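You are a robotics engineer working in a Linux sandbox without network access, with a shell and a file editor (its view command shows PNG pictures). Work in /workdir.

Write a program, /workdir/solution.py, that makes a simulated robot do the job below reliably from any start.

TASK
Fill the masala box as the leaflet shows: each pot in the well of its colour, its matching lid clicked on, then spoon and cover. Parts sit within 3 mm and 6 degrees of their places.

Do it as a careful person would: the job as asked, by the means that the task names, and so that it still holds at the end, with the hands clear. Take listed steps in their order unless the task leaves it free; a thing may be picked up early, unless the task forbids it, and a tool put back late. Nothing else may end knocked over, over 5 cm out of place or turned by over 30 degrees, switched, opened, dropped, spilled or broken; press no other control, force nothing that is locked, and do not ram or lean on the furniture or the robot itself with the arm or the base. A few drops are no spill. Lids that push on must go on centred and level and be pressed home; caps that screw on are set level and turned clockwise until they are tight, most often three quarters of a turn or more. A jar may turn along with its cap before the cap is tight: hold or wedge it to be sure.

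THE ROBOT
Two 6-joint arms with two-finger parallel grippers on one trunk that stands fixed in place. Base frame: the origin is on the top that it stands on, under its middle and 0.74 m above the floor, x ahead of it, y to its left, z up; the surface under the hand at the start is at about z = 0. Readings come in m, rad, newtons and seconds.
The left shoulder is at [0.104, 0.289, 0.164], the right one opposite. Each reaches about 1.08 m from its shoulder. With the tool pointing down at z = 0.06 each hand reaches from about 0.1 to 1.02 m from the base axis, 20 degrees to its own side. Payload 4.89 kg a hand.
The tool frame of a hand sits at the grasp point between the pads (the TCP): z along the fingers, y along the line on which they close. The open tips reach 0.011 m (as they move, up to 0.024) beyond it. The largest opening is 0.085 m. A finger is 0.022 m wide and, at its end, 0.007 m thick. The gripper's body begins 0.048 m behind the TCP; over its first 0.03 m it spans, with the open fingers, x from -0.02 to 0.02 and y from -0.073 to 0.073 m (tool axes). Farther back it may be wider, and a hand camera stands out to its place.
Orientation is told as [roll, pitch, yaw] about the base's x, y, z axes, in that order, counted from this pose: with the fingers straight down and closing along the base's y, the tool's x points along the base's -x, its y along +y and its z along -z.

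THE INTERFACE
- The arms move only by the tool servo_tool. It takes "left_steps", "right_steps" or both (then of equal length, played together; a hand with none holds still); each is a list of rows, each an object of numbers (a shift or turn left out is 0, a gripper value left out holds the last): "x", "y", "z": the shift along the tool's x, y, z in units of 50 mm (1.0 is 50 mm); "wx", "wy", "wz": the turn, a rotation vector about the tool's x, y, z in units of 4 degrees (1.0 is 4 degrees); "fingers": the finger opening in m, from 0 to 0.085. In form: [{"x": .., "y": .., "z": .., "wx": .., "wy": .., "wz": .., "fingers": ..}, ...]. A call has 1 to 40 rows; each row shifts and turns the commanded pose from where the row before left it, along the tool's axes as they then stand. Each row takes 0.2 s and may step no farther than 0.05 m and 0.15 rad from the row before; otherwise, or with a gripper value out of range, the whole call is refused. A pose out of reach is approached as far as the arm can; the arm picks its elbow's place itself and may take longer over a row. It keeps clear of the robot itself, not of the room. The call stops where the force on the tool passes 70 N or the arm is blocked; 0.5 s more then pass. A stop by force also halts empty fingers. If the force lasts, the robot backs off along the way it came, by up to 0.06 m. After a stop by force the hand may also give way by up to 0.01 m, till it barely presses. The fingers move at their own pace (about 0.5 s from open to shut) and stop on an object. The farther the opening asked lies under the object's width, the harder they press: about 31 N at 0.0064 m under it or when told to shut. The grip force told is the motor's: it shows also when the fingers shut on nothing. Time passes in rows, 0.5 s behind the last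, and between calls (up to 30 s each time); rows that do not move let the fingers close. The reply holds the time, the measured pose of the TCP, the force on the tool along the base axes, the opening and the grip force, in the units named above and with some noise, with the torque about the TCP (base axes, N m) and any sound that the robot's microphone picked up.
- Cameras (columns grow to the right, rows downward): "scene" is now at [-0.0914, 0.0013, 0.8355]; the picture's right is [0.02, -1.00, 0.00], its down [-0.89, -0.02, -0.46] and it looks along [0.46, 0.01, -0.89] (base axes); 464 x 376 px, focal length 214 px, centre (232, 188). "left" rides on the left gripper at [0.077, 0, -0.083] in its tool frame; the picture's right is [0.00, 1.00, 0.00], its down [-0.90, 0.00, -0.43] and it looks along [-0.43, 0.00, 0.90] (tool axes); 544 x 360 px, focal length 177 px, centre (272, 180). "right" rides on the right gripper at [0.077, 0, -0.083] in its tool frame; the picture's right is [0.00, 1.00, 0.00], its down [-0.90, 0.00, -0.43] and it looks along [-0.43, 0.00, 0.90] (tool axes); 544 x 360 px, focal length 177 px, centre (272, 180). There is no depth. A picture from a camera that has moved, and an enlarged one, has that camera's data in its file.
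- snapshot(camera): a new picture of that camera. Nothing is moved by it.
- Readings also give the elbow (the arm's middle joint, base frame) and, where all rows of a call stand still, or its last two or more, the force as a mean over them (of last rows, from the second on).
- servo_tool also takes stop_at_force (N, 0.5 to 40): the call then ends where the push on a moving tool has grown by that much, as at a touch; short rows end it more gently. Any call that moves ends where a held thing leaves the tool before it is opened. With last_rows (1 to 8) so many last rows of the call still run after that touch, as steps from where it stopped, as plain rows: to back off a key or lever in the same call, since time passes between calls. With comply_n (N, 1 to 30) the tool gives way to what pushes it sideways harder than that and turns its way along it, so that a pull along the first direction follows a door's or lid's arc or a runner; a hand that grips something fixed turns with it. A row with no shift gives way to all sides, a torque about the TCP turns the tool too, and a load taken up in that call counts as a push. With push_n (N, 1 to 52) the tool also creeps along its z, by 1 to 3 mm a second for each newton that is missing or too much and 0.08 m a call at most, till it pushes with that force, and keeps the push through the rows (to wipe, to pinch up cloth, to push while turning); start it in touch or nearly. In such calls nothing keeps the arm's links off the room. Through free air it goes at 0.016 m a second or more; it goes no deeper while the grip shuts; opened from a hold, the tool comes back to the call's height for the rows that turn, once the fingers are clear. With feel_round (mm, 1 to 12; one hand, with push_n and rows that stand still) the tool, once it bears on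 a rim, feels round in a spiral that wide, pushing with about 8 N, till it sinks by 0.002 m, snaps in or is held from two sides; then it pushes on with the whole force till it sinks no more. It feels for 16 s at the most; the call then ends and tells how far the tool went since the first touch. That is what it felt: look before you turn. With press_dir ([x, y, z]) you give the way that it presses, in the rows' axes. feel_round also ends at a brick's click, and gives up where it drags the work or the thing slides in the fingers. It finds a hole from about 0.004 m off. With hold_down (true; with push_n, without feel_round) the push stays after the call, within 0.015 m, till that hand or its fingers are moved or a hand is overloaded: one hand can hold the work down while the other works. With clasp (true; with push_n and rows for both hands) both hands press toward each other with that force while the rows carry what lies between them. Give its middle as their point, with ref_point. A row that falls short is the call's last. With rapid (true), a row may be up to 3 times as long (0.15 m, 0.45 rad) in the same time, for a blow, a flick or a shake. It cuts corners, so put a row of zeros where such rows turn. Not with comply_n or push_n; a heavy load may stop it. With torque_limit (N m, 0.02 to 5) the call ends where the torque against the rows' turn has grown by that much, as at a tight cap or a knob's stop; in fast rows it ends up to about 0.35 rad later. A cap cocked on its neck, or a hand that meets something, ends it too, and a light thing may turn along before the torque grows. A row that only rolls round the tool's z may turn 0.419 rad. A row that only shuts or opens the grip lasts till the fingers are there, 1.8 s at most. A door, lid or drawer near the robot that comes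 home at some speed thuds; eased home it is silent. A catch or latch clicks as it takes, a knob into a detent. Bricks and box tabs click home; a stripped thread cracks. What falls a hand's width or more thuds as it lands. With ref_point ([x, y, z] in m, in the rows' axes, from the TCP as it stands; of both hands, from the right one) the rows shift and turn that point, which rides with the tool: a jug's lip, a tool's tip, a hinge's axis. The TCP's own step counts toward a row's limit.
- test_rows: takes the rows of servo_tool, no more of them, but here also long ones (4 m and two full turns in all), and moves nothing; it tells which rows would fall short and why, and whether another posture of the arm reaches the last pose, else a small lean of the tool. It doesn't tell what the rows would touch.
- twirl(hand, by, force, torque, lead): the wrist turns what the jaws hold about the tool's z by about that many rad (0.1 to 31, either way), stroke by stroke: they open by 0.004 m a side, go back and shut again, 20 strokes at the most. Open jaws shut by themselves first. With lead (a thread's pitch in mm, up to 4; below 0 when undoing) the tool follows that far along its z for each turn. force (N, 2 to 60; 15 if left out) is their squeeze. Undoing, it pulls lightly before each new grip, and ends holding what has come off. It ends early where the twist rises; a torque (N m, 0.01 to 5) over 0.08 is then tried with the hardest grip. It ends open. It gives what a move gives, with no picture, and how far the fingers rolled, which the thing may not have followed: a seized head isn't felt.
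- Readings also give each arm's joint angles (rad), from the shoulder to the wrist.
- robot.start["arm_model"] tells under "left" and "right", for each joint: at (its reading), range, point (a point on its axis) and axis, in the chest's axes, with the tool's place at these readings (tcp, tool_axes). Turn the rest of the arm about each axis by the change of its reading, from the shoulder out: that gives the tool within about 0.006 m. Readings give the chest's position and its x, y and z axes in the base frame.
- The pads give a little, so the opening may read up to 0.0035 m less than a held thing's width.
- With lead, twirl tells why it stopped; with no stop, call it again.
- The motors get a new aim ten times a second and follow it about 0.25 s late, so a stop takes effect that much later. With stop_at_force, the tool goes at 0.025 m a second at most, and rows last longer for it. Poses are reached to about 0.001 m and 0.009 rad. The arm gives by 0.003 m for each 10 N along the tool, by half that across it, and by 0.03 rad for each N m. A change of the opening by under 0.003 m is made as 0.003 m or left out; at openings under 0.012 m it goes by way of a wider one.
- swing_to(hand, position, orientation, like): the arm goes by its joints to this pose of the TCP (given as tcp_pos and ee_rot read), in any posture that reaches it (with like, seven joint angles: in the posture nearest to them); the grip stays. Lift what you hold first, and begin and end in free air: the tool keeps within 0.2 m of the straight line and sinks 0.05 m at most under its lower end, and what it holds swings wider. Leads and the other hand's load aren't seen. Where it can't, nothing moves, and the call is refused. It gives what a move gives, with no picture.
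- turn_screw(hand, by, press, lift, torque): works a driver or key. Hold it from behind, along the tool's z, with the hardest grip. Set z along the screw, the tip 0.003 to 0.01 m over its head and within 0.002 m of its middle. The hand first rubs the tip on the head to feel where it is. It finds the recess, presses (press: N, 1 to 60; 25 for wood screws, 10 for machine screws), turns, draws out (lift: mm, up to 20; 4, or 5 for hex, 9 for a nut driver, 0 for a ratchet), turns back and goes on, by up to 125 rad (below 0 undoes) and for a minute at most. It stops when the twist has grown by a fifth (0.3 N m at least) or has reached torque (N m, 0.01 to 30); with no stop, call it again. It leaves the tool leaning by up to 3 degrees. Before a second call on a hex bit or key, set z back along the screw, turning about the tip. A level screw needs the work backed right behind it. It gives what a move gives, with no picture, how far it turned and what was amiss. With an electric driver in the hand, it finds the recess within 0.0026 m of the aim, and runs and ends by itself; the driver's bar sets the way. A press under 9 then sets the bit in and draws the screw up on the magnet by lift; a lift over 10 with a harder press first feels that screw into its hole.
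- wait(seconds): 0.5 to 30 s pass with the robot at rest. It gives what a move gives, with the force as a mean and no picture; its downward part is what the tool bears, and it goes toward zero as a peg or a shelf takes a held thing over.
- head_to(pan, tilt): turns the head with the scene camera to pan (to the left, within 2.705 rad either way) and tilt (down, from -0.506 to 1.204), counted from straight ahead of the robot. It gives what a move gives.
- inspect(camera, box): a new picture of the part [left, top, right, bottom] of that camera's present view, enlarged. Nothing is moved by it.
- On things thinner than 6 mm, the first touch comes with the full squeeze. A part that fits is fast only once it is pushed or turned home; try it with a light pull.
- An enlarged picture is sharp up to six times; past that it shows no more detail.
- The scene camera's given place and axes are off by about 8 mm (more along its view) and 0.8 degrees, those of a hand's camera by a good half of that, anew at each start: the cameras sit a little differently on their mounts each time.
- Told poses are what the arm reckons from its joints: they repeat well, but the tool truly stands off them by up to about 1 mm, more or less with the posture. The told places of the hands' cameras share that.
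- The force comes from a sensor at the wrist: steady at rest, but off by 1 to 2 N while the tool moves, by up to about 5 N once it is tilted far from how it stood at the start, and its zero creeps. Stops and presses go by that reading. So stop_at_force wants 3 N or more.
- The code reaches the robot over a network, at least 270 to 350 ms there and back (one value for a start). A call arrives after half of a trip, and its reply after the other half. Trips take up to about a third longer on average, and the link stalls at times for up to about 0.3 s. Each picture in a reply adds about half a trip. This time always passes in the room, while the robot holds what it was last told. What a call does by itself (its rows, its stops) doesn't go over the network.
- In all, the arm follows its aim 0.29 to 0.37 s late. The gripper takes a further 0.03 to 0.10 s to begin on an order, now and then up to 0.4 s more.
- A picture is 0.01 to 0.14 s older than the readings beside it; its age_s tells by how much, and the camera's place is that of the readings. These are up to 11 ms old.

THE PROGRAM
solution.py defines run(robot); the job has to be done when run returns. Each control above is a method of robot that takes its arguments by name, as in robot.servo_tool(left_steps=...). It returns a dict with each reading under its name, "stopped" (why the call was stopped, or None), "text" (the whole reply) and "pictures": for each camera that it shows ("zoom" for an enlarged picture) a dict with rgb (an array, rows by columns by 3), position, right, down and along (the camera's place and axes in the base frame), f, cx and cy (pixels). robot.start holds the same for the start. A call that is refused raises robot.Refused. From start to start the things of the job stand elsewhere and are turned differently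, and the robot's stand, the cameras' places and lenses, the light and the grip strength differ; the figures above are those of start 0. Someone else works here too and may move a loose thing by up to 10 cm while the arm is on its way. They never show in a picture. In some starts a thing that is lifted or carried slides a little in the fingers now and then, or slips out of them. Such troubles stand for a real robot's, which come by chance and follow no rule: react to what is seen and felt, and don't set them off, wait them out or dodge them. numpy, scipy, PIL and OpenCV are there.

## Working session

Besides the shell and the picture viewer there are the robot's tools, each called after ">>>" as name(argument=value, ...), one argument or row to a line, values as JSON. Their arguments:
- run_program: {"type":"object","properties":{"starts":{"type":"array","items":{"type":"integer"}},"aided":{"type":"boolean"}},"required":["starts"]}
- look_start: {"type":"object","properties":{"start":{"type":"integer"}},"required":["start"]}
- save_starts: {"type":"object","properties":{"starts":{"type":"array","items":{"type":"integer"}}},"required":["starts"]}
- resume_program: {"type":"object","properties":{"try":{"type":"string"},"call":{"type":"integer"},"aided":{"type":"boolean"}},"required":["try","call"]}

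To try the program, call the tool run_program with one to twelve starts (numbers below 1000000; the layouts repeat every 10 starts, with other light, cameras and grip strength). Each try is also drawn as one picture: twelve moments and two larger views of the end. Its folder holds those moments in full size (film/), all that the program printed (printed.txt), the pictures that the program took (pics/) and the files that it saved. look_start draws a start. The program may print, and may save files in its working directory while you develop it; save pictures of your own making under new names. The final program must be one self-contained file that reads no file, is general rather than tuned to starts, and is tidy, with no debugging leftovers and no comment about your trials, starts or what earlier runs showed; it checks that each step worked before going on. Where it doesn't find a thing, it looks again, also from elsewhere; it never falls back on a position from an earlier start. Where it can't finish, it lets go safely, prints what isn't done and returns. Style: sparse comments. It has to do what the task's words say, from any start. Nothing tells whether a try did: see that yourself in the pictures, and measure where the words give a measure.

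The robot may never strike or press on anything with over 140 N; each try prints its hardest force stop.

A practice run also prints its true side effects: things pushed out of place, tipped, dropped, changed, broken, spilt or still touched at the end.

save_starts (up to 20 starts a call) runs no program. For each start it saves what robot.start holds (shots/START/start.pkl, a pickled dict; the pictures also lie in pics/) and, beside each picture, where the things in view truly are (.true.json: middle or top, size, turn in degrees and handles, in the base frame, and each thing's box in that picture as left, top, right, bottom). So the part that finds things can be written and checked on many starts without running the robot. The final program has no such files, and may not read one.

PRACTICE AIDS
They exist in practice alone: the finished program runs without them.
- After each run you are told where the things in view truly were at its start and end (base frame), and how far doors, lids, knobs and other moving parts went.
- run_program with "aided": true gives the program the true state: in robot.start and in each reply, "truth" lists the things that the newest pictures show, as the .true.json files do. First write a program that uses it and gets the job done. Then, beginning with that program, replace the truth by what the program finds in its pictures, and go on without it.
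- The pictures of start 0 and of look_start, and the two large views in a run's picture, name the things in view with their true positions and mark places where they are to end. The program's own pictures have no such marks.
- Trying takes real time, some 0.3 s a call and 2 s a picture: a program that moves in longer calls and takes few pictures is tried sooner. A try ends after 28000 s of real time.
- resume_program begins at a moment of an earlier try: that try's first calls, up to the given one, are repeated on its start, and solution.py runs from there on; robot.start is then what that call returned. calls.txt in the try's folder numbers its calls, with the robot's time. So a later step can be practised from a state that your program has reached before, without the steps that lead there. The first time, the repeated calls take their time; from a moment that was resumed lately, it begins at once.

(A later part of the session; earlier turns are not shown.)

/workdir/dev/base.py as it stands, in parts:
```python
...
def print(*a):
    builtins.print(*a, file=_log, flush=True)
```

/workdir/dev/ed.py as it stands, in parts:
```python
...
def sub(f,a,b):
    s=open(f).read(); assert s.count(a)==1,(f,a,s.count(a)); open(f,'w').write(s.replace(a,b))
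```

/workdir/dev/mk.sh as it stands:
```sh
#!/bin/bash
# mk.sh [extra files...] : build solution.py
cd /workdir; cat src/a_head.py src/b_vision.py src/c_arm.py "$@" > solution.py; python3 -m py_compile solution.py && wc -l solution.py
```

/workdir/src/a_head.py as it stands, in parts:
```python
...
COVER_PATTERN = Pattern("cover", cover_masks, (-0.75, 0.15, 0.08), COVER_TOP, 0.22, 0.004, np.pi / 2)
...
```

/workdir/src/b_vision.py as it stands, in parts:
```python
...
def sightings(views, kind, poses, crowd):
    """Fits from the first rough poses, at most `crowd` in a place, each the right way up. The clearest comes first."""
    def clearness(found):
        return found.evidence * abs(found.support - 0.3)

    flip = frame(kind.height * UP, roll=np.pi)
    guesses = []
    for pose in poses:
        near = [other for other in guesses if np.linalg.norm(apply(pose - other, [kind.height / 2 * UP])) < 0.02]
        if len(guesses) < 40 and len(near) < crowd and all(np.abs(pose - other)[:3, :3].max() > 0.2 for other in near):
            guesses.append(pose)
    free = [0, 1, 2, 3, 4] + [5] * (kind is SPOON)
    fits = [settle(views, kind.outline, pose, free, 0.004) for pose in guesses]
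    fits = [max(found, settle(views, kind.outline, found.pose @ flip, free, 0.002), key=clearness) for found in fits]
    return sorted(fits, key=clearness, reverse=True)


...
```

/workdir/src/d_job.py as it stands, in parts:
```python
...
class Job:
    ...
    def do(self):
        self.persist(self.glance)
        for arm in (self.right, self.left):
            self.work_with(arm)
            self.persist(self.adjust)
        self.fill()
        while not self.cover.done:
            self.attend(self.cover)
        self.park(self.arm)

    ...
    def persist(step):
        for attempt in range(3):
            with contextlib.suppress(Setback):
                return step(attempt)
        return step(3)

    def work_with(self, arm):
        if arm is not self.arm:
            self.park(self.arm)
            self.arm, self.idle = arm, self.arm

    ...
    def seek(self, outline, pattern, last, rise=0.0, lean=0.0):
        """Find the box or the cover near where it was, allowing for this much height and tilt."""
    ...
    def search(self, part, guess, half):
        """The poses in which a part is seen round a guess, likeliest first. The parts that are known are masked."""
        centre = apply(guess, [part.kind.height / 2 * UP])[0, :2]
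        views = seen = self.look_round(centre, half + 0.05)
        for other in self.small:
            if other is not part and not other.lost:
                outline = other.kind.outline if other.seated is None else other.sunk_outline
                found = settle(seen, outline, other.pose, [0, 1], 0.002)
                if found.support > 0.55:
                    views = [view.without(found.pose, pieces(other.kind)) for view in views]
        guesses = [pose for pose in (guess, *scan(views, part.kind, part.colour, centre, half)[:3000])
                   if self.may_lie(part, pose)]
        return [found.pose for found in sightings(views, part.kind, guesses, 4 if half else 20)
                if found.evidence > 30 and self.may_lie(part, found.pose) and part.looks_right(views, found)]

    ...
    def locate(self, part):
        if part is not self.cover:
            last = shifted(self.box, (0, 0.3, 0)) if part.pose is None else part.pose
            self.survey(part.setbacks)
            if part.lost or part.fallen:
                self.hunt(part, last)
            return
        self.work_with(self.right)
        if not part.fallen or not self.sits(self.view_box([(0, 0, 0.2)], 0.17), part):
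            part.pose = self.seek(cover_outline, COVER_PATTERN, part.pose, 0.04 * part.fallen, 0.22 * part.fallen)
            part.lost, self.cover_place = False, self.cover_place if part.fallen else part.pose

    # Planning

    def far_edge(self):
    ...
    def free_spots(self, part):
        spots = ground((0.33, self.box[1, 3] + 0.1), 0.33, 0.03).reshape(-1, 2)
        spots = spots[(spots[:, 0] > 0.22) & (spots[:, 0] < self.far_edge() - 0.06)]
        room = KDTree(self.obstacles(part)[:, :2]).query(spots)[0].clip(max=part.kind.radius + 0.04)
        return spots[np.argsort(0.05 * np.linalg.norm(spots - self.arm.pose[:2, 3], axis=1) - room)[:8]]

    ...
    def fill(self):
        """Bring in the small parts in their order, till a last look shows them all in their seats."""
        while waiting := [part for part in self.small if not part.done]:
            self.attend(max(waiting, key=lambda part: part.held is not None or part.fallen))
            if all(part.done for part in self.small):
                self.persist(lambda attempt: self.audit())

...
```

```bash
cd /workdir; cp -r src old/src9; cat > /tmp/e.py <<'EOF'
from ed import *
sub(V, "if len(guesses) < 40 and", "if len(guesses) < 80 and")
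sub(J, "guesses, 4 if half else 20)", "guesses, 8 if half else 20)")
sub(J, """        for arm in (self.right, self.left):
            self.work_with(arm)
            self.persist(self.adjust)
        self.fill()
""", """        self.work_with(self.right)
        self.persist(self.adjust)
        self.cover.pose = self.persist(lambda attempt: self.seek(cover_outline, COVER_PATTERN, self.cover.pose))
        self.work_with(self.left)
        self.persist(self.adjust)
        self.fill()
""")
sub(J, "clip(max=part.kind.radius + 0.04)", "clip(max=part.kind.radius + 0.06)")
EOF
cd dev; PYTHONPATH=. python3 /tmp/e.py; cd ..; diff -r old/src9 src; cat dev/d_mix.py; cat dev/drop.py; cat dev/wrap.py; cat dev/sum.sh; cat dev/chk.py; cat dev/ends.py
```

```text
diff -r old/src9/b_vision.py src/b_vision.py
361c361
<         if len(guesses) < 40 and len(near) < crowd and all(np.abs(pose - other)[:3, :3].max() > 0.2 for other in near):
---
>         if len(guesses) < 80 and len(near) < crowd and all(np.abs(pose - other)[:3, :3].max() > 0.2 for other in near):
diff -r old/src9/d_job.py src/d_job.py
116,118c116,120
<         for arm in (self.right, self.left):
<             self.work_with(arm)
<             self.persist(self.adjust)
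---
>         self.work_with(self.right)
>         self.persist(self.adjust)
>         self.cover.pose = self.persist(lambda attempt: self.seek(cover_outline, COVER_PATTERN, self.cover.pose))
>         self.work_with(self.left)
>         self.persist(self.adjust)
352c354
<         return [found.pose for found in sightings(views, part.kind, guesses, 4 if half else 20)
---
>         return [found.pose for found in sightings(views, part.kind, guesses, 8 if half else 20)
415c417
<         room = KDTree(self.obstacles(part)[:, :2]).query(spots)[0].clip(max=part.kind.radius + 0.04)
---
>         room = KDTree(self.obstacles(part)[:, :2]).query(spots)[0].clip(max=part.kind.radius + 0.06)

_SALT, _LIMIT = 7, 4000
def _pick_victims(self, rng): return [self.small[k] for k in rng.choice(7, 3, replace=False)] + [self.small[7 + k] for k in rng.choice(7, 2, replace=False)] + [self.spoon]


# ---- dev only: let go on purpose in mid-carry, to practise the recovery ----
_rng = None
_place = Job.place
def _drop_place(self, part):
    global _rng, _victims
    arm = self.arm
    if _rng is None:
        _rng = np.random.default_rng(int(abs(self.robot.start["left_tcp_pos"][0]) * 1e4) + _SALT); _victims = _pick_victims(self, _rng)
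    if part not in _victims:
        return _place(self, part)
    _victims.remove(part)
    hands = [hand for hand in part.settings(self.box @ part.seat, part.held)]
    hand = self.choose(arm, part, [[part.hover(hand), hand] for hand in hands], self.obstacles(part))
    hover = part.hover(hand); way = [arm.aim, *arm.route(hover, hover[2, 3])[:-1]]
    k = int(_rng.integers(2, len(way)))
    rows = [arm.row(a, b) | ({"fingers": part.kind.width + 0.008} if i >= k - 1 else {}) for i, (a, b) in enumerate(itertools.pairwise(way[:k + 2]))]
    arm.play(rows); arm.grip(0.08)
    log("DROPPED", part, "at", mm(arm.pose[:3, 3]))
    raise Setback("dropped on purpose")
Job.place = _drop_place


# ---- dev only ----
import pickle as _pickle, traceback as _tb, builtins as _bi, time as _time
_log = open("dev.txt", "w"); _views = []; _state = dict(n=0, t=0.0, truth={}); _fits = []; _dumps = []
def log(*a):
    _bi.print(f"[{_state['n']} {_state['t']:.0f}s]", *a, file=_log, flush=True)
def mm(v): return "(" + ",".join("%.1f" % (x * 1e3) for x in np.ravel(v)) + ")"
def ps(p): return "None" if p is None else mm(p[:3, 3]) + "y%.1f t%.1f" % (np.degrees(heading(p)), np.degrees(tilt(p)))
class Spy:
    def __init__(s, robot):
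        s._r = robot; s.start = robot.start; s.Refused = robot.Refused; s._see(robot.start)
        if "left" not in robot.start.get("pictures", {}) or "scene" not in robot.start["pictures"]:
            s.start = {**robot.start, **robot.wait(seconds=0.5)}
            s.start["pictures"] = {c: robot.snapshot(camera=c)["pictures"][c] for c in ("scene", "left", "right")}; _state["n"] += 4
    def _see(s, r):
        _state["t"] = r.get("time_s", _state["t"])
        for t in r.get("truth", []) or []: _state["truth"][t["name"]] = t
    def __getattr__(s, name):
        def call(**k):
            r = getattr(s._r, name)(**k); _state["n"] += 1; s._see(r)
            if name == "servo_tool":
                side = "left" if "left_steps" in k else "right"
                opts = " ".join(f"{a}={np.round(b, 2)}" for a, b in k.items() if not a.endswith("_steps"))
                extra = {a[:40]: str(b)[:90] for a, b in r.items() if a not in s.start and a != "truth" and "joints allow" not in a and "mean force" not in a and not a.startswith("stopped in")}
                log("   mv", side[0], len(k[side + "_steps"]), opts, mm(r[side + "_tcp_pos"]), "%.2f %.2f %.2f" % tuple(r[side + "_ee_rot"]), "F", r[side + "_wrist_force"], "gap", r[side + "_finger_gap"], r[side + "_grasp_force"], ("STOP " + r["stopped"].split(": ", 1)[-1][:90].replace("the force on the tool changed by as much as was asked; the commanded pose now lies on the ", "touch")) if r["stopped"] else "", extra or "")
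            elif name == "test_rows" and "fall short" in r["text"]:
                log("   test", r["text"][:160].replace("\n", " "))
            return r
        return call
_look = Arm.look
def _spy_look(self, *a, **k):
    view = _look(self, *a, **k)
    view.n = _state["n"]
    _views.append(dict(n=view.n, side=self.side, jpg=cv2.imencode(".png", view.rgb)[1], told=view.told.copy(), f=view.focus, c=view.centre + 0.5, hand=self.pose.copy(), gap=self.gap, mount=self.camera.mount.copy(), wood=self.camera.wood.copy(), truth=dict(_state["truth"])))
    return view
Arm.look = _spy_look
_fit = fit
def fit(views, outline, pose, *a, **k):
    out = _fit(views, outline, pose, *a, **k)
    n = [getattr(v, "n", -1) for v in views]; seen = traces(views, outline, out[0])
    _fits.append(dict(n=n[0] if len(n) == 1 else tuple(n), kind=outline.__name__, guess=pose.copy(), pose=out[0].copy(), q=out[1], args=a, kw=k, points=seen[0].points if seen else np.zeros((0, 3)), free=np.packbits(views[0].free > 0.5)))
    log("    fit" if len(n) > 1 else "  fit", n[0] if len(n) == 1 else len(n), outline.__name__[:-8], ps(out[0]), "q%.2f" % out[1], "n%d" % sum(len(t.points) for t in seen), "moved", mm((out[0] - pose)[:3, 3]))
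    return out
_track = track
def track(views, outline, pose, *a, **k):
    out = _track(views, outline, pose, *a, **k)
    log("  track", getattr(views[0], "n", -1), outline.__name__[:-8], ps(out[0]), "q%.2f" % out[1], "moved", mm((out[0] - pose)[:3, 3]))
    return out
def _setback(self, *a):
    Exception.__init__(self, *a); log("SETBACK", *a)
Setback.__init__ = _setback
_jobs = []
def _hook(name, after=None):
    old = getattr(Job, name)
    def new(self, *a, **k):
        if not _jobs: _jobs.append(self)
        if after is None: log("==", name, *[x for x in a if isinstance(x, (Part, int))])
        t = _time.process_time(); out = old(self, *a, **k)
        if after: after(self, out, _time.process_time() - t, *a)
        return out
    setattr(Job, name, new)
for _n in ("attend", "click", "adjust", "survey", "audit", "put_back", "hunt", "hand_over", "draw_out"): _hook(_n)
def _name(part):
    N = dict(zip(WELLS, ("turmeric", "chilli", "fenugreek", "cumin", "mustard", "salt", "rock salt")))
    return {"pot": N.get(part.colour, "") + " pot", "lid": part.colour + " spice lid", "spoon": "wooden spice spoon", "cover": "masala box cover"}[part.kind.name]
def _truth(part):
    t = _state["truth"].get(_name(part))
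    return "" if t is None else "true %s f%.0f y%.0f t%.0f" % (mm(t["centre"]), 1e3 * t["foot_top_z"][0], t["yaw"], t["tilt"])
def _mid(part, pose): return mm(apply(pose, [part.kind.height / 2 * UP])) + "t%.0f" % np.degrees(tilt(pose))
_hook("adjust", lambda j, o, t, n: log(" calib %.0fs" % t, j.arm.side, mm(offset(np.eye(4), j.arm.camera.mount)), ps(j.box), np.round(j.arm.camera.wood, 2)))
_hook("take_stock", lambda j, o, t, v: log(" stock %.0fs" % t, "tray", ps(j.tray), "lost:", "; ".join(str(p) for p in j.small if p.lost)))
_hook("search", lambda j, o, t, part, centre, half: log(" SEARCH %.0fs" % t, part, mm(centre[:2, 3]), half, "views", _last[0], len(o), *[_mid(part, p) for p in o[:2]], _truth(part)))
_last = [0]
_hook("look_round", lambda j, o, t, *a: _last.__setitem__(0, [v.n for v in o]))
_ch = Job.choose
def _choose(arm, part, ways, points, *a):
    t = _time.process_time(); o = _ch(arm, part, ways, points, *a)
    log(" chose %.0fs" % (_time.process_time() - t), arm.side, ps(o), "room", mm(clearance(o, part.fingers, points)), "r", mm(np.linalg.norm(arm.wrist(o))), "rel %.0f" % np.degrees(pitch(relative(o, part.pose))))
    return o
Job.choose = staticmethod(_choose)
_wu = Job.weigh_up
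def _weigh(self, part, view):
    old = part.held; _wu(self, part, view); d = offset(old, part.held)
    log(" SLID" if np.linalg.norm(d[:3]) > 0.002 or np.linalg.norm(d[3:]) > 0.05 else " held", part, mm(d), _truth(part))
Job.weigh_up = _weigh
_lw = Job.lower
def _lower(self, part, seat):
    arm = self.arm
    log(" over", part, mm(offset(seat, arm.pose @ part.held)[:2])); _lw(self, part, seat); log(" down", part, mm(offset(seat, arm.pose @ part.held)))
Job.lower = _lower
_hook("examine", lambda j, o, t, part: log(" SEATED", part, mm((part.seated - part.seat)[:3, 3]), "y%.1f" % np.degrees(heading(part.seated)), _truth(part)))
_LIMIT = 2600
_att = Job.attend
def _attend(self, part):
    if _state["t"] > _LIMIT or part.setbacks > 7: raise Setback("dev limit")
    return _att(self, part)
Job.attend = _attend
_run = run
def run(robot):
    try:
        _run(Spy(robot))
    except Exception:
        log(_tb.format_exc()); _bi.print("CRASH", _tb.format_exc()[-500:])
    finally:
        _pickle.dump(dict(views=_views, fits=_fits, dumps=_dumps), open("views.pkl", "wb"))
#!/bin/bash
# sum.sh RUN start... : the main events
r=$1; shift
for s in "$@"; do echo "--- $s"; grep -E "DROPPED|SEARCH|SETBACK|hand_over|put_back|draw_out|SLID|Trace|Error${MORE:+|$MORE}" /workdir/runs/${r}_start$s/dev.txt | grep -v "on purpose" | sed -E 's/([0-9])\.[0-9]([,)])/\1\2/g; s/ views \[([0-9]+)[^]]*\]/ v\1/; s/ +/ /g' | cut -c1-${W:-170}; done
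# stdin rows: start  box(x y yaw)  7 pots (x y)  spoon(x y yaw)  cover(x y yaw), mm/deg
import sys,numpy as np
W=np.array([(-66,70),(0,70),(66,70),(-66,4),(0,4),(66,4),(-66,-62)])
for l in sys.stdin:
    v=np.array(l.split(),float)
    if not len(v): continue
    b=v[1:3]; a=np.radians(v[3]); R=np.array([[np.cos(a),-np.sin(a)],[np.sin(a),np.cos(a)]])
    p=(v[4:18].reshape(7,2)-b)@R-W; s=(v[18:20]-b)@R-(35,-66); c=(v[21:23]-b)@R
    print(int(v[0]),'pots max %.1f'%np.hypot(*p.T).max(),'spoon',s.round(1),(v[20]-v[3]+180)%360-180,'cover',c.round(1),(v[23]-v[3]+45)%90-45)
import sys,glob,cv2,numpy as np
ims=[]
for d in sorted(glob.glob(f'/workdir/runs/{sys.argv[1]}_start*')):
    P=sorted(glob.glob(d+'/pics/*_zoom.png'),key=lambda p:int(p.split('/')[-1].split('_')[0]))
    im=cv2.resize(cv2.imread(P[int(sys.argv[2]) if len(sys.argv)>2 else -1]),(408,270)); cv2.putText(im,d.split('start')[1],(5,20),0,0.7,(0,255,255),2); ims.append(im)
while len(ims)%4: ims.append(ims[0]*0)
cv2.imwrite('/workdir/v/a.png',np.vstack([np.hstack(ims[i:i+4]) for i in range(0,len(ims),4)]))
```

```bash
cd /workdir; sed -i 's/_SALT, _LIMIT = 7, 4000/_SALT, _LIMIT = 11, 4000/' dev/d_mix.py; dev/mk.sh src/d_job.py dev/wrap.py dev/drop.py dev/d_mix.py
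```

```text
1713 solution.py
```

>>> run_program(
  starts=[210,211,212,214,215,217],
  aided=true,
)

```text
start 210: the program ran to its end; ended at 1261 s after 610 calls; force stops 0; side effects: none; picture: runs/037_start210/film.png
truly, at the start (base frame, m): masala box base middle [0.331, -0.008, 0.022], turned -178.0 degrees; turmeric pot middle [0.459, 0.329, 0.027], turned -90.0 degrees; chilli pot middle [0.388, 0.407, 0.027], turned -90.0 degrees; fenugreek pot middle [0.459, 0.173, 0.027], turned -90.0 degrees; cumin pot middle [0.388, 0.251, 0.027], turned -90.0 degrees; mustard pot middle [0.459, 0.407, 0.027], turned -90.0 degrees; salt pot middle [0.388, 0.329, 0.027], turned -90.0 degrees; rock salt pot middle [0.459, 0.251, 0.027], turned -90.0 degrees; wooden spice spoon middle [0.282, 0.407, 0.011], turned 0.0 degrees; masala box cover middle [0.354, -0.297, 0.042], turned -90.0 degrees; yellow spice lid middle [0.247, 0.251, 0.01], turned 90.0 degrees; red spice lid middle [0.318, 0.173, 0.01], turned 90.0 degrees; green spice lid middle [0.388, 0.173, 0.01], turned 90.0 degrees; black spice lid middle [0.318, 0.251, 0.01], turned 90.0 degrees; white spice lid middle [0.249, 0.163, 0.01], turned -84.0 degrees; pink spice lid middle [0.284, 0.337, 0.01], turned -117.0 degrees
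truly, at the end (base frame, m): masala box base middle [0.331, -0.008, 0.022], turned -178.0 degrees; turmeric pot middle [0.4, -0.076, 0.043], turned -122.0 degrees; chilli pot middle [0.333, -0.078, 0.043], turned -83.0 degrees; fenugreek pot middle [0.268, -0.079, 0.043], turned -89.0 degrees; cumin pot middle [0.397, -0.009, 0.043], turned 77.0 degrees; mustard pot middle [0.332, -0.013, 0.043], turned -134.0 degrees; salt pot middle [0.266, -0.013, 0.043], turned -134.0 degrees; rock salt pot middle [0.395, 0.055, 0.043], turned -133.0 degrees; wooden spice spoon middle [0.282, 0.407, 0.011], turned 0.0 degrees; masala box cover middle [0.354, -0.297, 0.042], turned -90.0 degrees; yellow spice lid middle [0.4, -0.076, 0.063], turned 102.0 degrees; red spice lid middle [0.333, -0.078, 0.063], turned 142.0 degrees; green spice lid middle [0.268, -0.079, 0.063], turned 71.0 degrees; brown spice lid middle [0.397, -0.009, 0.063], turned -19.0 degrees; black spice lid middle [0.332, -0.013, 0.064], turned 47.0 degrees; white spice lid middle [0.266, -0.013, 0.063], turned -112.0 degrees
Stopped: row 2 steps farther than a row can; nothing moved. Not done: pink lid, spoon, cover.

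start 211: the program ran to its end; ended at 1309 s after 637 calls; force stops 0; side effects: none; picture: runs/037_start211/film.png
truly, at the start (base frame, m): masala box base middle [0.208, -0.109, 0.022], turned 96.0 degrees; turmeric pot middle [0.409, 0.279, 0.027], turned -90.0 degrees; chilli pot middle [0.338, 0.357, 0.027], turned -90.0 degrees; fenugreek pot middle [0.409, 0.123, 0.027], turned -90.0 degrees; cumin pot middle [0.338, 0.201, 0.027], turned -90.0 degrees; mustard pot middle [0.425, 0.366, 0.027], turned -42.0 degrees; salt pot middle [0.338, 0.279, 0.027], turned -90.0 degrees; rock salt pot middle [0.409, 0.201, 0.027], turned -90.0 degrees; wooden spice spoon middle [0.251, 0.352, 0.011], turned -1.0 degrees; masala box cover middle [0.34, -0.457, 0.042], turned 96.0 degrees; yellow spice lid middle [0.197, 0.201, 0.01], turned 90.0 degrees; red spice lid middle [0.268, 0.123, 0.01], turned 90.0 degrees; green spice lid middle [0.338, 0.123, 0.01], turned 90.0 degrees; brown spice lid middle [0.074, 0.272, 0.006], turned -175.0 degrees; black spice lid middle [0.268, 0.201, 0.01], turned 90.0 degrees; white spice lid middle [0.197, 0.123, 0.01], turned 90.0 degrees
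truly, at the end (base frame, m): masala box base middle [0.208, -0.109, 0.022], turned 96.0 degrees; turmeric pot middle [0.145, -0.183, 0.043], turned -100.0 degrees; chilli pot middle [0.139, -0.117, 0.043], turned 178.0 degrees; fenugreek pot middle [0.132, -0.05, 0.043], turned -129.0 degrees; cumin pot middle [0.211, -0.177, 0.043], turned -99.0 degrees; mustard pot middle [0.204, -0.111, 0.043], turned -72.0 degrees; salt pot middle [0.199, -0.045, 0.043], turned -140.0 degrees; rock salt pot middle [0.277, -0.169, 0.043], turned -100.0 degrees; wooden spice spoon middle [0.27, -0.069, 0.045], turned 96.0 degrees; masala box cover middle [0.208, -0.11, 0.062], turned 96.0 degrees; yellow spice lid middle [0.145, -0.183, 0.063], turned 51.0 degrees; red spice lid middle [0.139, -0.117, 0.063], turned 1.0 degrees; green spice lid middle [0.132, -0.05, 0.063], turned 51.0 degrees; brown spice lid middle [0.211, -0.177, 0.063], turned -22.0 degrees; black spice lid middle [0.204, -0.111, 0.063], turned 71.0 degrees; white spice lid middle [0.199, -0.045, 0.063], turned -26.0 degrees
The box is filled and covered.

start 212: the program ran to its end; ended at 1377 s after 671 calls; force stops 1, the hardest at 70 N; side effects: none; picture: runs/037_start212/film.png
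truly, at the start (base frame, m): masala box base middle [0.27, -0.085, 0.022], turned -70.0 degrees; turmeric pot middle [0.409, 0.279, 0.027], turned -90.0 degrees; chilli pot middle [0.338, 0.357, 0.027], turned -90.0 degrees; fenugreek pot middle [0.409, 0.123, 0.027], turned -90.0 degrees; cumin pot middle [0.338, 0.201, 0.027], turned -90.0 degrees; mustard pot middle [0.424, 0.356, 0.027], turned 8.0 degrees; salt pot middle [0.338, 0.279, 0.027], turned -90.0 degrees; rock salt pot middle [0.42, 0.189, 0.027], turned 17.0 degrees; wooden spice spoon middle [0.232, 0.357, 0.011], turned 0.0 degrees; masala box cover middle [0.305, -0.428, 0.042], turned 99.0 degrees; yellow spice lid middle [0.197, 0.201, 0.01], turned 90.0 degrees; red spice lid middle [0.268, 0.123, 0.01], turned 90.0 degrees; green spice lid middle [0.338, 0.123, 0.01], turned 90.0 degrees; brown spice lid middle [0.047, 0.261, 0.006], turned -85.0 degrees; black spice lid middle [0.268, 0.201, 0.01], turned 90.0 degrees; white spice lid middle [0.197, 0.123, 0.01], turned 90.0 degrees
truly, at the end (base frame, m): masala box base middle [0.27, -0.085, 0.022], turned -70.0 degrees; turmeric pot middle [0.314, 0.0, 0.043], turned -99.0 degrees; chilli pot middle [0.336, -0.06, 0.043], turned -115.0 degrees; fenugreek pot middle [0.36, -0.123, 0.043], turned -145.0 degrees; cumin pot middle [0.25, -0.023, 0.043], turned -99.0 degrees; mustard pot middle [0.274, -0.084, 0.043], turned -12.0 degrees; salt pot middle [0.298, -0.146, 0.043], turned -125.0 degrees; rock salt pot middle [0.19, -0.046, 0.043], turned 7.0 degrees; wooden spice spoon middle [0.221, -0.141, 0.045], turned -69.0 degrees; masala box cover middle [0.269, -0.086, 0.062], turned 110.0 degrees; yellow spice lid middle [0.314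, 0.0, 0.063], turned 91.0 degrees; red spice lid middle [0.336, -0.06, 0.063], turned 48.0 degrees; green spice lid middle [0.36, -0.123, 0.063], turned 72.0 degrees; brown spice lid middle [0.25, -0.023, 0.063], turned -34.0 degrees; black spice lid middle [0.274, -0.084, 0.063], turned 65.0 degrees; white spice lid middle [0.298, -0.146, 0.063], turned 105.0 degrees
The box is filled and covered.

start 214: the program ran to its end; ended at 1649 s after 759 calls; force stops 0; side effects: none; picture: runs/037_start214/film.png
truly, at the start (base frame, m): masala box base middle [0.329, 0.083, 0.022], turned -85.0 degrees; turmeric pot middle [0.462, 0.448, 0.027], turned -118.0 degrees; chilli pot middle [0.37, 0.511, 0.027], turned -87.0 degrees; fenugreek pot middle [0.455, 0.282, 0.027], turned -87.0 degrees; cumin pot middle [0.38, 0.356, 0.027], turned -87.0 degrees; mustard pot middle [0.441, 0.516, 0.027], turned -87.0 degrees; salt pot middle [0.375, 0.433, 0.027], turned -87.0 degrees; rock salt pot middle [0.45, 0.36, 0.027], turned -87.0 degrees; wooden spice spoon middle [0.264, 0.505, 0.011], turned 3.0 degrees; masala box cover middle [0.233, -0.219, 0.042], turned 95.0 degrees; yellow spice lid middle [0.239, 0.347, 0.01], turned 93.0 degrees; red spice lid middle [0.314, 0.273, 0.01], turned 93.0 degrees; green spice lid middle [0.385, 0.278, 0.01], turned 93.0 degrees; brown spice lid middle [0.234, 0.425, 0.01], turned 93.0 degrees; black spice lid middle [0.309, 0.351, 0.01], turned 93.0 degrees; white spice lid middle [0.243, 0.269, 0.01], turned 93.0 degrees
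truly, at the end (base frame, m): masala box base middle [0.33, 0.083, 0.022], turned -85.0 degrees; turmeric pot middle [0.395, 0.155, 0.043], turned -104.0 degrees; chilli pot middle [0.4, 0.088, 0.043], turned -127.0 degrees; fenugreek pot middle [0.404, 0.021, 0.043], turned -121.0 degrees; cumin pot middle [0.329, 0.148, 0.043], turned -72.0 degrees; mustard pot middle [0.334, 0.082, 0.043], turned -95.0 degrees; salt pot middle [0.34, 0.017, 0.043], turned -127.0 degrees; rock salt pot middle [0.264, 0.143, 0.043], turned -75.0 degrees; wooden spice spoon middle [0.266, 0.043, 0.045], turned -86.0 degrees; masala box cover middle [0.33, 0.084, 0.062], turned 95.0 degrees; yellow spice lid middle [0.395, 0.155, 0.063], turned 144.0 degrees; red spice lid middle [0.4, 0.088, 0.063], turned 89.0 degrees; green spice lid middle [0.404, 0.021, 0.063], turned -165.0 degrees; brown spice lid middle [0.329, 0.148, 0.063], turned 83.0 degrees; black spice lid middle [0.334, 0.082, 0.063], turned 38.0 degrees; white spice lid middle [0.34, 0.017, 0.063], turned 59.0 degrees
solution.py:927: RuntimeWarning: invalid value encountered in arcsin
  hand = frame(middle, np.arctan2(-axis[0], axis[1]), roll=np.arcsin(axis[2])) @ frame(lean=lean)
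The box is filled and covered.

start 215: the program ran to its end; ended at 1541 s after 716 calls; force stops 0; side effects: none; picture: runs/037_start215/film.png
truly, at the start (base frame, m): masala box base middle [0.253, -0.039, 0.022], turned -82.0 degrees; turmeric pot middle [0.409, 0.329, 0.027], turned -90.0 degrees; chilli pot middle [0.338, 0.394, 0.027], turned -177.0 degrees; fenugreek pot middle [0.426, 0.181, 0.027], turned 81.0 degrees; cumin pot middle [0.338, 0.251, 0.027], turned -90.0 degrees; mustard pot middle [0.409, 0.407, 0.027], turned -90.0 degrees; salt pot middle [0.338, 0.329, 0.027], turned -90.0 degrees; rock salt pot middle [0.409, 0.251, 0.027], turned -90.0 degrees; masala box cover middle [0.317, -0.338, 0.042], turned -91.0 degrees; yellow spice lid middle [0.197, 0.251, 0.01], turned 90.0 degrees; red spice lid middle [0.268, 0.173, 0.01], turned 90.0 degrees; green spice lid middle [0.338, 0.173, 0.01], turned 90.0 degrees; brown spice lid middle [0.114, 0.275, 0.006], turned 35.0 degrees; black spice lid middle [0.268, 0.251, 0.01], turned 90.0 degrees; white spice lid middle [0.197, 0.173, 0.01], turned 90.0 degrees; pink spice lid middle [0.256, 0.343, 0.01], turned -173.0 degrees
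truly, at the end (base frame, m): masala box base middle [0.253, -0.039, 0.022], turned -82.0 degrees; turmeric pot middle [0.315, 0.035, 0.043], turned -90.0 degrees; chilli pot middle [0.323, -0.031, 0.043], turned 106.0 degrees; fenugreek pot middle [0.333, -0.096, 0.043], turned 45.0 degrees; cumin pot middle [0.249, 0.027, 0.043], turned 157.0 degrees; mustard pot middle [0.256, -0.038, 0.043], turned -124.0 degrees; salt pot middle [0.267, -0.105, 0.043], turned -127.0 degrees; rock salt pot middle [0.183, 0.017, 0.043], turned 50.0 degrees; wooden spice spoon middle [0.192, -0.083, 0.045], turned -83.0 degrees; masala box cover middle [0.253, -0.04, 0.062], turned -82.0 degrees; yellow spice lid middle [0.315, 0.035, 0.063], turned 117.0 degrees; red spice lid middle [0.323, -0.031, 0.063], turned 101.0 degrees; green spice lid middle [0.333, -0.096, 0.063], turned 86.0 degrees; brown spice lid middle [0.249, 0.027, 0.063], turned 115.0 degrees; black spice lid middle [0.256, -0.038, 0.063], turned 52.0 degrees; white spice lid middle [0.267, -0.105, 0.063], turned 13.0 degrees
The box is filled and covered.

start 217: the program ran to its end; ended at 1422 s after 626 calls; force stops 0; side effects: none; picture: runs/037_start217/film.png
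truly, at the start (base frame, m): masala box base middle [0.323, -0.065, 0.022], turned -90.0 degrees; turmeric pot middle [0.459, 0.279, 0.027], turned -90.0 degrees; chilli pot middle [0.388, 0.357, 0.027], turned -90.0 degrees; fenugreek pot middle [0.459, 0.123, 0.027], turned -90.0 degrees; cumin pot middle [0.388, 0.201, 0.027], turned -90.0 degrees; mustard pot middle [0.459, 0.357, 0.027], turned -90.0 degrees; salt pot middle [0.388, 0.279, 0.027], turned -90.0 degrees; rock salt pot middle [0.459, 0.201, 0.027], turned -90.0 degrees; wooden spice spoon middle [0.282, 0.357, 0.011], turned 0.0 degrees; masala box cover middle [0.338, -0.389, 0.042], turned 46.0 degrees; yellow spice lid middle [0.247, 0.201, 0.01], turned 90.0 degrees; red spice lid middle [0.318, 0.123, 0.01], turned 90.0 degrees; green spice lid middle [0.388, 0.123, 0.01], turned 90.0 degrees; black spice lid middle [0.318, 0.201, 0.01], turned 90.0 degrees; white spice lid middle [0.247, 0.123, 0.01], turned 90.0 degrees; pink spice lid middle [0.318, 0.279, 0.01], turned 90.0 degrees
truly, at the end (base frame, m): masala box base middle [0.323, -0.065, 0.022], turned -90.0 degrees; turmeric pot middle [0.394, 0.0, 0.043], turned -90.0 degrees; chilli pot middle [0.394, -0.065, 0.043], turned -135.0 degrees; fenugreek pot middle [0.394, -0.131, 0.043], turned -85.0 degrees; cumin pot middle [0.327, 0.001, 0.043], turned -90.0 degrees; mustard pot middle [0.327, -0.065, 0.043], turned -141.0 degrees; salt pot middle [0.328, -0.132, 0.043], turned -135.0 degrees; rock salt pot middle [0.262, 0.002, 0.043], turned -87.0 degrees; wooden spice spoon middle [0.282, 0.357, 0.011], turned 0.0 degrees; masala box cover middle [0.338, -0.389, 0.042], turned 46.0 degrees; yellow spice lid middle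 [0.394, 0.0, 0.063], turned 39.0 degrees; red spice lid middle [0.394, -0.065, 0.063], turned 95.0 degrees; green spice lid middle [0.42, 0.304, 0.01], turned -3.0 degrees; brown spice lid middle [0.109, 0.293, 0.006], turned 105.0 degrees; black spice lid middle [0.318, 0.201, 0.01], turned 90.0 degrees; white spice lid middle [0.247, 0.123, 0.01], turned 90.0 degrees
solution.py:927: RuntimeWarning: invalid value encountered in arcsin
  hand = frame(middle, np.arctan2(-axis[0], axis[1]), roll=np.arcsin(axis[2])) @ frame(lean=lean)
Stopped: dev limit. Not done: green lid, brown lid, black lid, white lid, pink lid, spoon, cover.
```

```bash
cd /workdir; echo "--- 210"; tail -n 14 runs/037_start210/dev.txt | cut -c1-230; echo "--- 212"; grep -n "STOP" runs/037_start212/dev.txt | grep -v touch | cut -c1-260; W=150 MORE=chose dev/sum.sh 037 217 | tail -n 45
```

```text
--- 210
[597 1234s]   fit 597  (283.0,336.4,3.5)y0.0 t0.0 q0.64 n98 moved (0.0,0.1,-0.4)
[598 1238s]    mv l 2 stop_at_force=5 (284.9,337.9,50.5) 0.01 0.17 -0.00 F [-0.3, 0.0, 1.0] gap 0.0635 0.2  
[599 1241s]    mv l 8 stop_at_force=4 (285.0,337.8,28.1) 0.01 0.17 -0.00 F [-0.3, 0.2, 1.5] gap 0.0635 0.0  
[600 1241s]   fit 600  (283.1,336.7,3.8)y0.0 t0.0 q0.65 n106 moved (0.1,0.3,0.3)
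[601 1243s]    mv l 1  (285.1,337.8,28.3) 0.01 0.17 -0.00 F [0.0, 0.2, 1.7] gap 0.0524 38.1  
[602 1245s]    mv l 5  (292.4,336.8,99.3) 0.01 0.17 -0.00 F [-0.1, 0.6, 0.1] gap 0.0524 38.1  
[603 1245s]  chose 0s left (393.8,54.8,82.3)y-73.3 t10.0 room (3.3) r (532.5) rel -10
[603 1245s] == put_back pink lid
[604 1245s]  chose 0s left (390.0,331.8,27.4)y-60.6 t10.0 room (8.3) r (372.2) rel -10
[605 1250s]    mv l 11  (391.3,332.2,111.1) 0.01 0.17 -1.06 F [-0.3, 1.2, 0.9] gap 0.0524 37.2  
[606 1257s]    mv l 30 stop_at_force=5 (391.3,333.0,28.3) 0.01 0.17 -1.06 F [-1.1, 0.0, 1.2] gap 0.0524 37.8 STOP touch 
[607 1258s]    mv l 1  (391.4,333.0,28.3) -0.00 0.18 -1.06 F [-0.5, -0.1, 0.2] gap 0.0635 0.0  
[608 1260s]    mv l 3  (395.3,325.2,100.0) 0.00 0.17 -1.06 F [0.3, 0.2, 0.0] gap 0.0635 0.1  
[609 1261s]    mv l 3  (395.7,325.1,200.4) 0.00 0.17 -1.06 F [0.4, 0.6, 0.2] gap 0.0635 0.0  
--- 212
855:[528 1103s]    mv l 1  (268.0,200.2,24.7) 0.00 0.00 0.00 F [0.0, 0.1, 1.4] gap 0.0528 24.5 STOP the force on the tool passed its limit at 70 N (the readings are from after the stop); the {'stops so far': '1, the hardest at 70 N'}
[264 520s] chose 0s left (389,277,49)y0.0 t0.0 room (30) r (358) rel 0
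[272 536s] chose 0s left (327,-132,68)y-45.0 t0.3 room (9) r (612) rel 0
[302 584s] chose 0s left (459,199,50)y0.0 t0.0 room (31) r (456) rel 0
[310 606s] chose 0s left (261,-0,67)y0.0 t0.1 room (8) r (465) rel -0
[312 610s] DROPPED pink pot at (388,99,130)
[343 665s] SEARCH 36s pink pot (437,149) 0.144 v334 8 (399,129,37)t1 (399,129,37)t3 true (398,131,39) f16 y-87 t0
[355 713s] SEARCH 6s pink pot (398,130) 0 v346 4 (399,130,37)t0 (399,130,37)t0 true (398,131,39) f16 y-87 t0
[356 713s] chose 2s left (399,130,62)y-0.0 t0.0 room (43) r (446) rel 0
[364 740s] chose 0s left (260,-0,67)y0.0 t0.4 room (7) r (466) rel 0
[372 754s] chose 1s left (247,199,25)y0.0 t0.0 room (8) r (289) rel 0
[380 770s] chose 0s left (393,-0,79)y-44.9 t0.2 room (3) r (536) rel -0
[392 792s] chose 1s left (318,121,26)y-50.0 t0.0 room (6) r (394) rel 0
[400 806s] chose 0s left (393,-66,79)y-44.9 t0.1 room (3) r (589) rel -0
[413 830s] chose 1s left (389,123,25)y-50.0 t0.0 room (8) r (443) rel 0
[421 845s] chose 0s left (393,-132,80)y-59.7 t0.2 room (3) r (645) rel -0
[423 850s] DROPPED green lid at (420,-179,104)
[455 909s] SEARCH 8s green lid (498,-148) 0 v446 17 (494,-146,5)t3 (494,-145,8)t11 true (493,-144,6) f0 y105 t180
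[456 909s] chose 3s left (495,-146,23)y0.1 t9.7 room (3) r (690) rel 10
[464 937s] chose 0s left (392,-131,81)y-60.0 t9.7 room (3) r (603) rel 10
[466 940s] SLID green lid (1,-0,-2,0,-0,0) true (419,-177,89) f83 y45 t180
[473 982s] SETBACK the green lid did not go in
[475 984s] chose 0s left (393,-130,83)y-90.0 t9.7 room (2) r (609) rel 10
[484 1028s] SETBACK the green lid did not go in
[485 1031s] == put_back green lid
[486 1031s] chose 0s left (420,303,28)y-65.9 t9.7 room (9) r (352) rel 10
[519 1095s] chose 0s left (418,304,26)y0.0 t0.0 room (9) r (376) rel 0
[527 1115s] chose 0s left (393,-132,79)y60.0 t0.3 room (3) r (645) rel 0
[529 1120s] SLID green lid (2,-0,-4,-0,0,-0) true (420,-84,88) f81 y97 t180
[536 1162s] SETBACK the green lid did not go in
[538 1164s] chose 0s left (391,-133,83)y29.9 t0.3 room (3) r (644) rel 0
[547 1209s] SETBACK the green lid did not go in
[549 1211s] chose 0s left (392,-131,83)y-45.0 t0.3 room (3) r (643) rel 0
[559 1258s] SETBACK the green lid did not go in
[560 1261s] == put_back green lid
[561 1261s] chose 0s left (420,-236,28)y17.8 t0.2 room (5) r (748) rel 0
[595 1331s] chose 1s right (423,-241,16)y40.0 t0.0 room (-0) r (404) rel 0
[603 1347s] chose 0s right (393,-132,77)y45.0 t0.1 room (3) r (440) rel -0
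[608 1355s] SLID green lid (0,-0,-2,-0,-0,-0) true (393,-132,73) f66 y58 t179
[612 1391s] SETBACK the green lid did not go in
[614 1394s] chose 0s right (393,-132,80)y-45.2 t0.1 room (2) r (439) rel -0
[616 1398s] SLID green lid (-2,-0,3,0,119,-0) true (431,-169,92) f85 y-31 t179
[619 1403s] SETBACK the green lid did not go in
[620 1406s] SETBACK dev limit
[620 1406s] == put_back green lid
[621 1406s] chose 0s right (420,304,20)y-14.7 t6.8 room (2) r (803) rel 7
```

```bash
cd /workdir; echo "--- 210 drops"; grep DROPPED runs/037_start210/dev.txt; python3 - <<'EOF'
import pickle,glob,numpy as np,re
print(open('/workdir/runs/037_start210/calls.txt').read().splitlines()[602:605])
EOF
echo "--- 212"; sed -n 845,860p runs/037_start212/dev.txt | cut -c1-200; grep -E "stock|calib" runs/037_start212/dev.txt | cut -c1-200; cd dev; python3 vw.py 2 1.5 037_start217 446 448 450 452 454 2>&1 | tail -n 3; grep -E "^\[(44[0-9]|45[0-9]|46[0-3]) " ../runs/037_start217/dev.txt | cut -c1-150 | grep -v " mv "
```

```text
--- 210 drops
[58 113s] DROPPED yellow pot at (453.6,25.6,132.0)
[180 376s] DROPPED red pot at (374.5,258.8,129.7)
[284 585s] DROPPED brown pot at (402.8,151.2,130.3)
[485 1009s] DROPPED brown lid at (331.6,73.0,107.9)
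['603 1245.7 s test_rows', '604 1246.5 s test_rows', '605 1249.7 s servo_tool']
--- 212
[519 1086s]    mv l 13 stop_at_force=3 (250.6,-23.6,94.6) 0.00 -0.00 1.12 F [0.9, 0.1, 0.6] gap 0.0 15.1 STOP touch 
[520 1088s]    mv l 9  (250.3,-23.8,92.9) 0.00 -0.00 1.12 F [-3.7, 5.6, 26.5] gap 0.0 15.7  {'heard': 'snap'}
[521 1090s]    mv l 2  (250.1,-23.1,132.5) 0.00 -0.00 1.12 F [0.6, 0.0, -1.2] gap 0.0 19.2  
[521 1090s] == attend black lid
[522 1090s]  chose 0s left (268.8,201.0,26.2)y0.0 t0.0 room (8.8) r (302.4) rel 0
[523 1095s]    mv l 18  (266.6,201.0,97.6) 0.00 0.00 0.00 F [0.8, -0.3, 0.1] gap 0.0632 0.1  
[524 1095s]   fit 524  (269.4,200.9,2.6)y0.0 t0.0 q0.82 n109 moved (0.6,-0.0,-1.1)
[525 1099s]    mv l 2 stop_at_force=5 (268.2,200.3,47.4) 0.00 0.00 0.00 F [0.8, -0.4, -0.4] gap 0.0632 0.0  
[526 1102s]    mv l 8 stop_at_force=4 (267.9,200.4,24.4) 0.00 0.00 0.00 F [1.0, -0.1, 0.2] gap 0.0632 0.0  
[527 1102s]   fit 527  (269.4,201.2,3.8)y0.0 t0.0 q0.72 n110 moved (-0.0,0.3,1.1)
[528 1103s]    mv l 1  (268.0,200.2,24.7) 0.00 0.00 0.00 F [0.0, 0.1, 1.4] gap 0.0528 24.5 STOP the force on the tool passed its limit at 70 N (the readings are from after the stop); the {'stops so fa
[529 1105s]    mv l 5  (267.9,200.4,96.6) 0.00 0.00 0.00 F [0.5, 0.0, -1.1] gap 0.0528 24.4  {'stops so far': '1, the hardest at 70 N'}
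[530 1105s]  chose 0s left (274.2,-83.5,78.7)y-24.6 t0.1 room (3.2) r (547.1) rel -0
[531 1109s]    mv l 11  (323.4,-107.3,104.0) -0.00 0.00 -0.43 F [0.7, -0.1, -0.6] gap 0.0528 24.7  {'stops so far': '1, the hardest at 70 N'}
[532 1109s]   fit 532 lid (324.1,-107.3,83.3)y-24.7 t0.3 q0.65 n85 moved (-0.1,-0.2,0.0)
[532 1109s]   fit 532 lid (324.7,-107.5,82.7)y-24.6 t0.8 q0.65 n86 moved (0.4,-0.4,-0.6)
[13 24s]  calib 3s right (-0.5,2.4,1.9,2.1,-12.9,-5.6) (270.2,-85.2,0.0)y-69.5 t0.0 [ 4.86  0.29 -0.45]
[28 56s]  calib 3s left (-4.1,-3.7,3.3,-0.9,3.7,2.2) (270.8,-85.2,0.0)y-69.5 t0.0 [ 4.9   0.31 -0.52]
[47 85s]  stock 6s tray (303.7,239.9,0.0)y-0.0 t0.0 lost: 
[126 225s]  stock 6s tray (304.0,239.9,0.0)y-0.1 t0.0 lost: green lid
[135 249s]  stock 7s tray (303.8,239.9,0.0)y-0.0 t0.0 lost: green lid
[193 365s]  stock 6s tray (304.0,239.9,0.0)y-0.1 t0.0 lost: black pot
[278 560s]  stock 7s tray (304.2,239.8,0.0)y-0.1 t0.0 lost: white pot
[388 793s]  stock 4s tray (304.1,239.9,0.0)y-0.1 t0.0 lost: 
[487 994s]  stock 4s tray (304.1,239.8,0.0)y-0.1 t0.0 lost: 
[619 1259s]  stock 3s tray (304.0,239.8,0.0)y-0.1 t0.0 lost: 
    e=s.e[n]
      ~~~^^^
KeyError: 448
[443 879s]     fit 7 tray (353.7,238.7,0.0)y-0.0 t0.0 q0.75 n316 moved (-0.3,0.7,0.0)
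[443 879s]     fit 7 tray (492.2,239.0,0.0)y0.3 t0.0 q0.33 n293 moved (6.2,1.0,0.0)
[443 879s]     fit 7 lid (318.6,278.0,3.8)y0.0 t0.0 q0.66 n521 moved (-0.4,1.5,1.8)
[443 879s]     fit 7 lid (247.7,121.6,3.7)y0.0 t0.0 q0.71 n312 moved (-0.8,-0.4,1.7)
[443 879s]     fit 7 lid (318.7,199.8,3.7)y0.0 t0.0 q0.70 n358 moved (-0.3,-3.2,1.7)
[443 879s]     fit 7 lid (498.9,-148.3,-7.0)y0.0 t0.0 q0.67 n192 moved (7.4,-1.8,-9.0)
[443 879s]     fit 7 lid (109.3,290.9,-1.8)y0.0 t0.0 q0.48 n317 moved (-1.2,0.9,-3.8)
[443 879s]     fit 7 lid (479.2,103.9,1.7)y0.0 t0.0 q0.23 n266 moved (-1.8,2.9,-0.3)
[443 879s]     fit 7 lid (83.4,630.3,0.5)y0.0 t0.0 q0.23 n131 moved (-0.1,1.3,-1.5)
[443 879s]     fit 7 lid (316.4,189.1,3.2)y0.0 t0.0 q0.29 n351 moved (-1.1,5.6,1.2)
[443 879s]     fit 7 lid (236.0,104.6,1.6)y0.0 t0.0 q0.22 n290 moved (-2.0,0.6,-0.4)
[443 879s]     fit 7 lid (313.7,369.3,1.7)y0.0 t0.0 q0.23 n489 moved (-0.8,2.8,-0.3)
[443 879s]     fit 7 lid (474.3,374.4,2.4)y0.0 t0.0 q0.25 n217 moved (0.8,0.4,0.4)
[443 879s]     fit 7 spoon (283.1,356.0,3.5)y-0.5 t0.0 q0.69 n372 moved (-0.9,-0.0,1.5)
[443 879s]     fit 7 spoon (281.6,356.1,3.9)y179.4 t0.0 q0.43 n345 moved (-2.4,0.1,1.9)
[443 879s]     fit 7 spoon (223.1,-130.3,10.2)y-87.2 t0.0 q0.36 n194 moved (-0.9,5.7,8.2)
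[443 879s]     fit 7 spoon (221.4,-128.3,3.9)y87.7 t0.0 q0.34 n203 moved (-2.6,7.7,1.9)
[443 879s]     fit 7 spoon (258.7,356.2,4.1)y179.7 t0.0 q0.41 n328 moved (2.7,0.2,2.1)
[443 879s]     fit 7 spoon (262.4,356.3,3.8)y1.2 t0.0 q0.32 n357 moved (6.4,0.3,1.8)
[443 879s]     fit 7 spoon (222.7,-105.0,8.7)y87.5 t0.0 q0.32 n204 moved (-1.3,1.0,6.7)
[443 879s]     fit 7 spoon (223.2,-107.3,11.0)y-87.3 t0.0 q0.32 n204 moved (-0.8,-1.3,9.0)
[443 879s]  stock 5s tray (353.7,238.7,0.0)y-0.0 t0.0 lost: 
[443 879s] == hunt green lid
[455 909s]  SEARCH 8s green lid (498.9,-148.3) 0 views [446, 449, 452, 455] 17 (494.8,-146.4,5.5)t3 (494.2,-145.4,8.2)t11 true (493.0,-144.0,6.0) f0 y
[456 909s]  chose 3s left (495.0,-146.5,23.6)y0.1 t9.7 room (3.9) r (690.2) rel 10
[458 926s]   fit 458  (494.3,-146.1,-0.5)y-179.9 t0.0 q0.60 n111 moved (-0.8,0.4,-0.0)
[461 932s]   fit 461  (494.7,-146.2,-0.5)y-179.9 t0.0 q0.50 n111 moved (0.4,-0.1,0.0)
```

```bash
cd /workdir; grep -l "passed its limit" runs/*/dev.txt | tr '\n' ' '; echo; cat > /tmp/z.py <<'EOF'
import glob,re,numpy as np
rows=[]
for f in sorted(glob.glob('/workdir/runs/0[23]*_start*/dev.txt')):
    L=open(f).read().splitlines(); part=None; fits=[]; fallen=set()
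    for i,l in enumerate(L):
        m=re.search(r'== attend (.*)',l)
        if m: part=m.group(1); fits=[]
        m=re.search(r'== hunt (.*)',l)
        if m: fallen.add(m.group(1))
        m=re.search(r'\]   fit \d+ +\(([-\d.]+),([-\d.]+),([-\d.]+)\)y[-\d.]+ t0.0 q([\d.]+).*moved \(([-\d.]+),([-\d.]+),([-\d.]+)\)',l)
        if m: fits.append((float(m.group(3)),float(m.group(7))))
        m=re.search(r'mv l 1  \(([-\d.]+),([-\d.]+),([-\d.]+)\) ([-\d.]+) ([-\d.]+) [-\d.]+ F \[.*, ([-\d.]+)\] gap ([\d.]+) ([\d.]+)',l)
        if m and len(fits)==2 and part not in fallen and float(m.group(8))>10:
            rows.append((part.split()[-1],fits[0][0]-fits[0][1],fits[0][0],fits[1][0],float(m.group(3)),np.hypot(float(m.group(4)),float(m.group(5))),float(m.group(6)),f.split('/')[3])); fits=[]
for k in ('lid','spoon','pot'):
    R=np.array([r[1:7] for r in rows if r[0]==k]); 
    for name,S in (('tray',R[R[:,2]>2]),('table',R[R[:,2]<=2])):
        if not len(S): continue
        print(k,name,len(S))
        for j,n in enumerate(('survey','far','near')): print('  ',n,np.percentile(S[:,j],[0,2,16,50,84,98,100]).round(1))
        U=S[S[:,4]<0.05]
        if len(U): print('   hand z upright',len(U),np.percentile(U[:,3],[0,2,16,50,84,98,100]).round(1))
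        print('   Fz',np.percentile(S[:,5],[50,90,98,100]).round(1))
EOF
python3 /tmp/z.py; cd dev; python3 vw.py 3 1.0 037_start217 446 449 452 455 458 461
```

```text
runs/037_start212/dev.txt Traceback (most recent call last):
  File "/tmp/z.py", line 14, in <module>
    rows.append((part.split()[-1],fits[0][0]-fits[0][1],fits[0][0],fits[1][0],float(m.group(3)),np.hypot(float(m.group(4)),float(m.group(5))),float(m.group(6)),f.split('/')[3])); fits=[]
                 ^^^^^^^^^^
AttributeError: 'NoneType' object has no attribute 'split'
```

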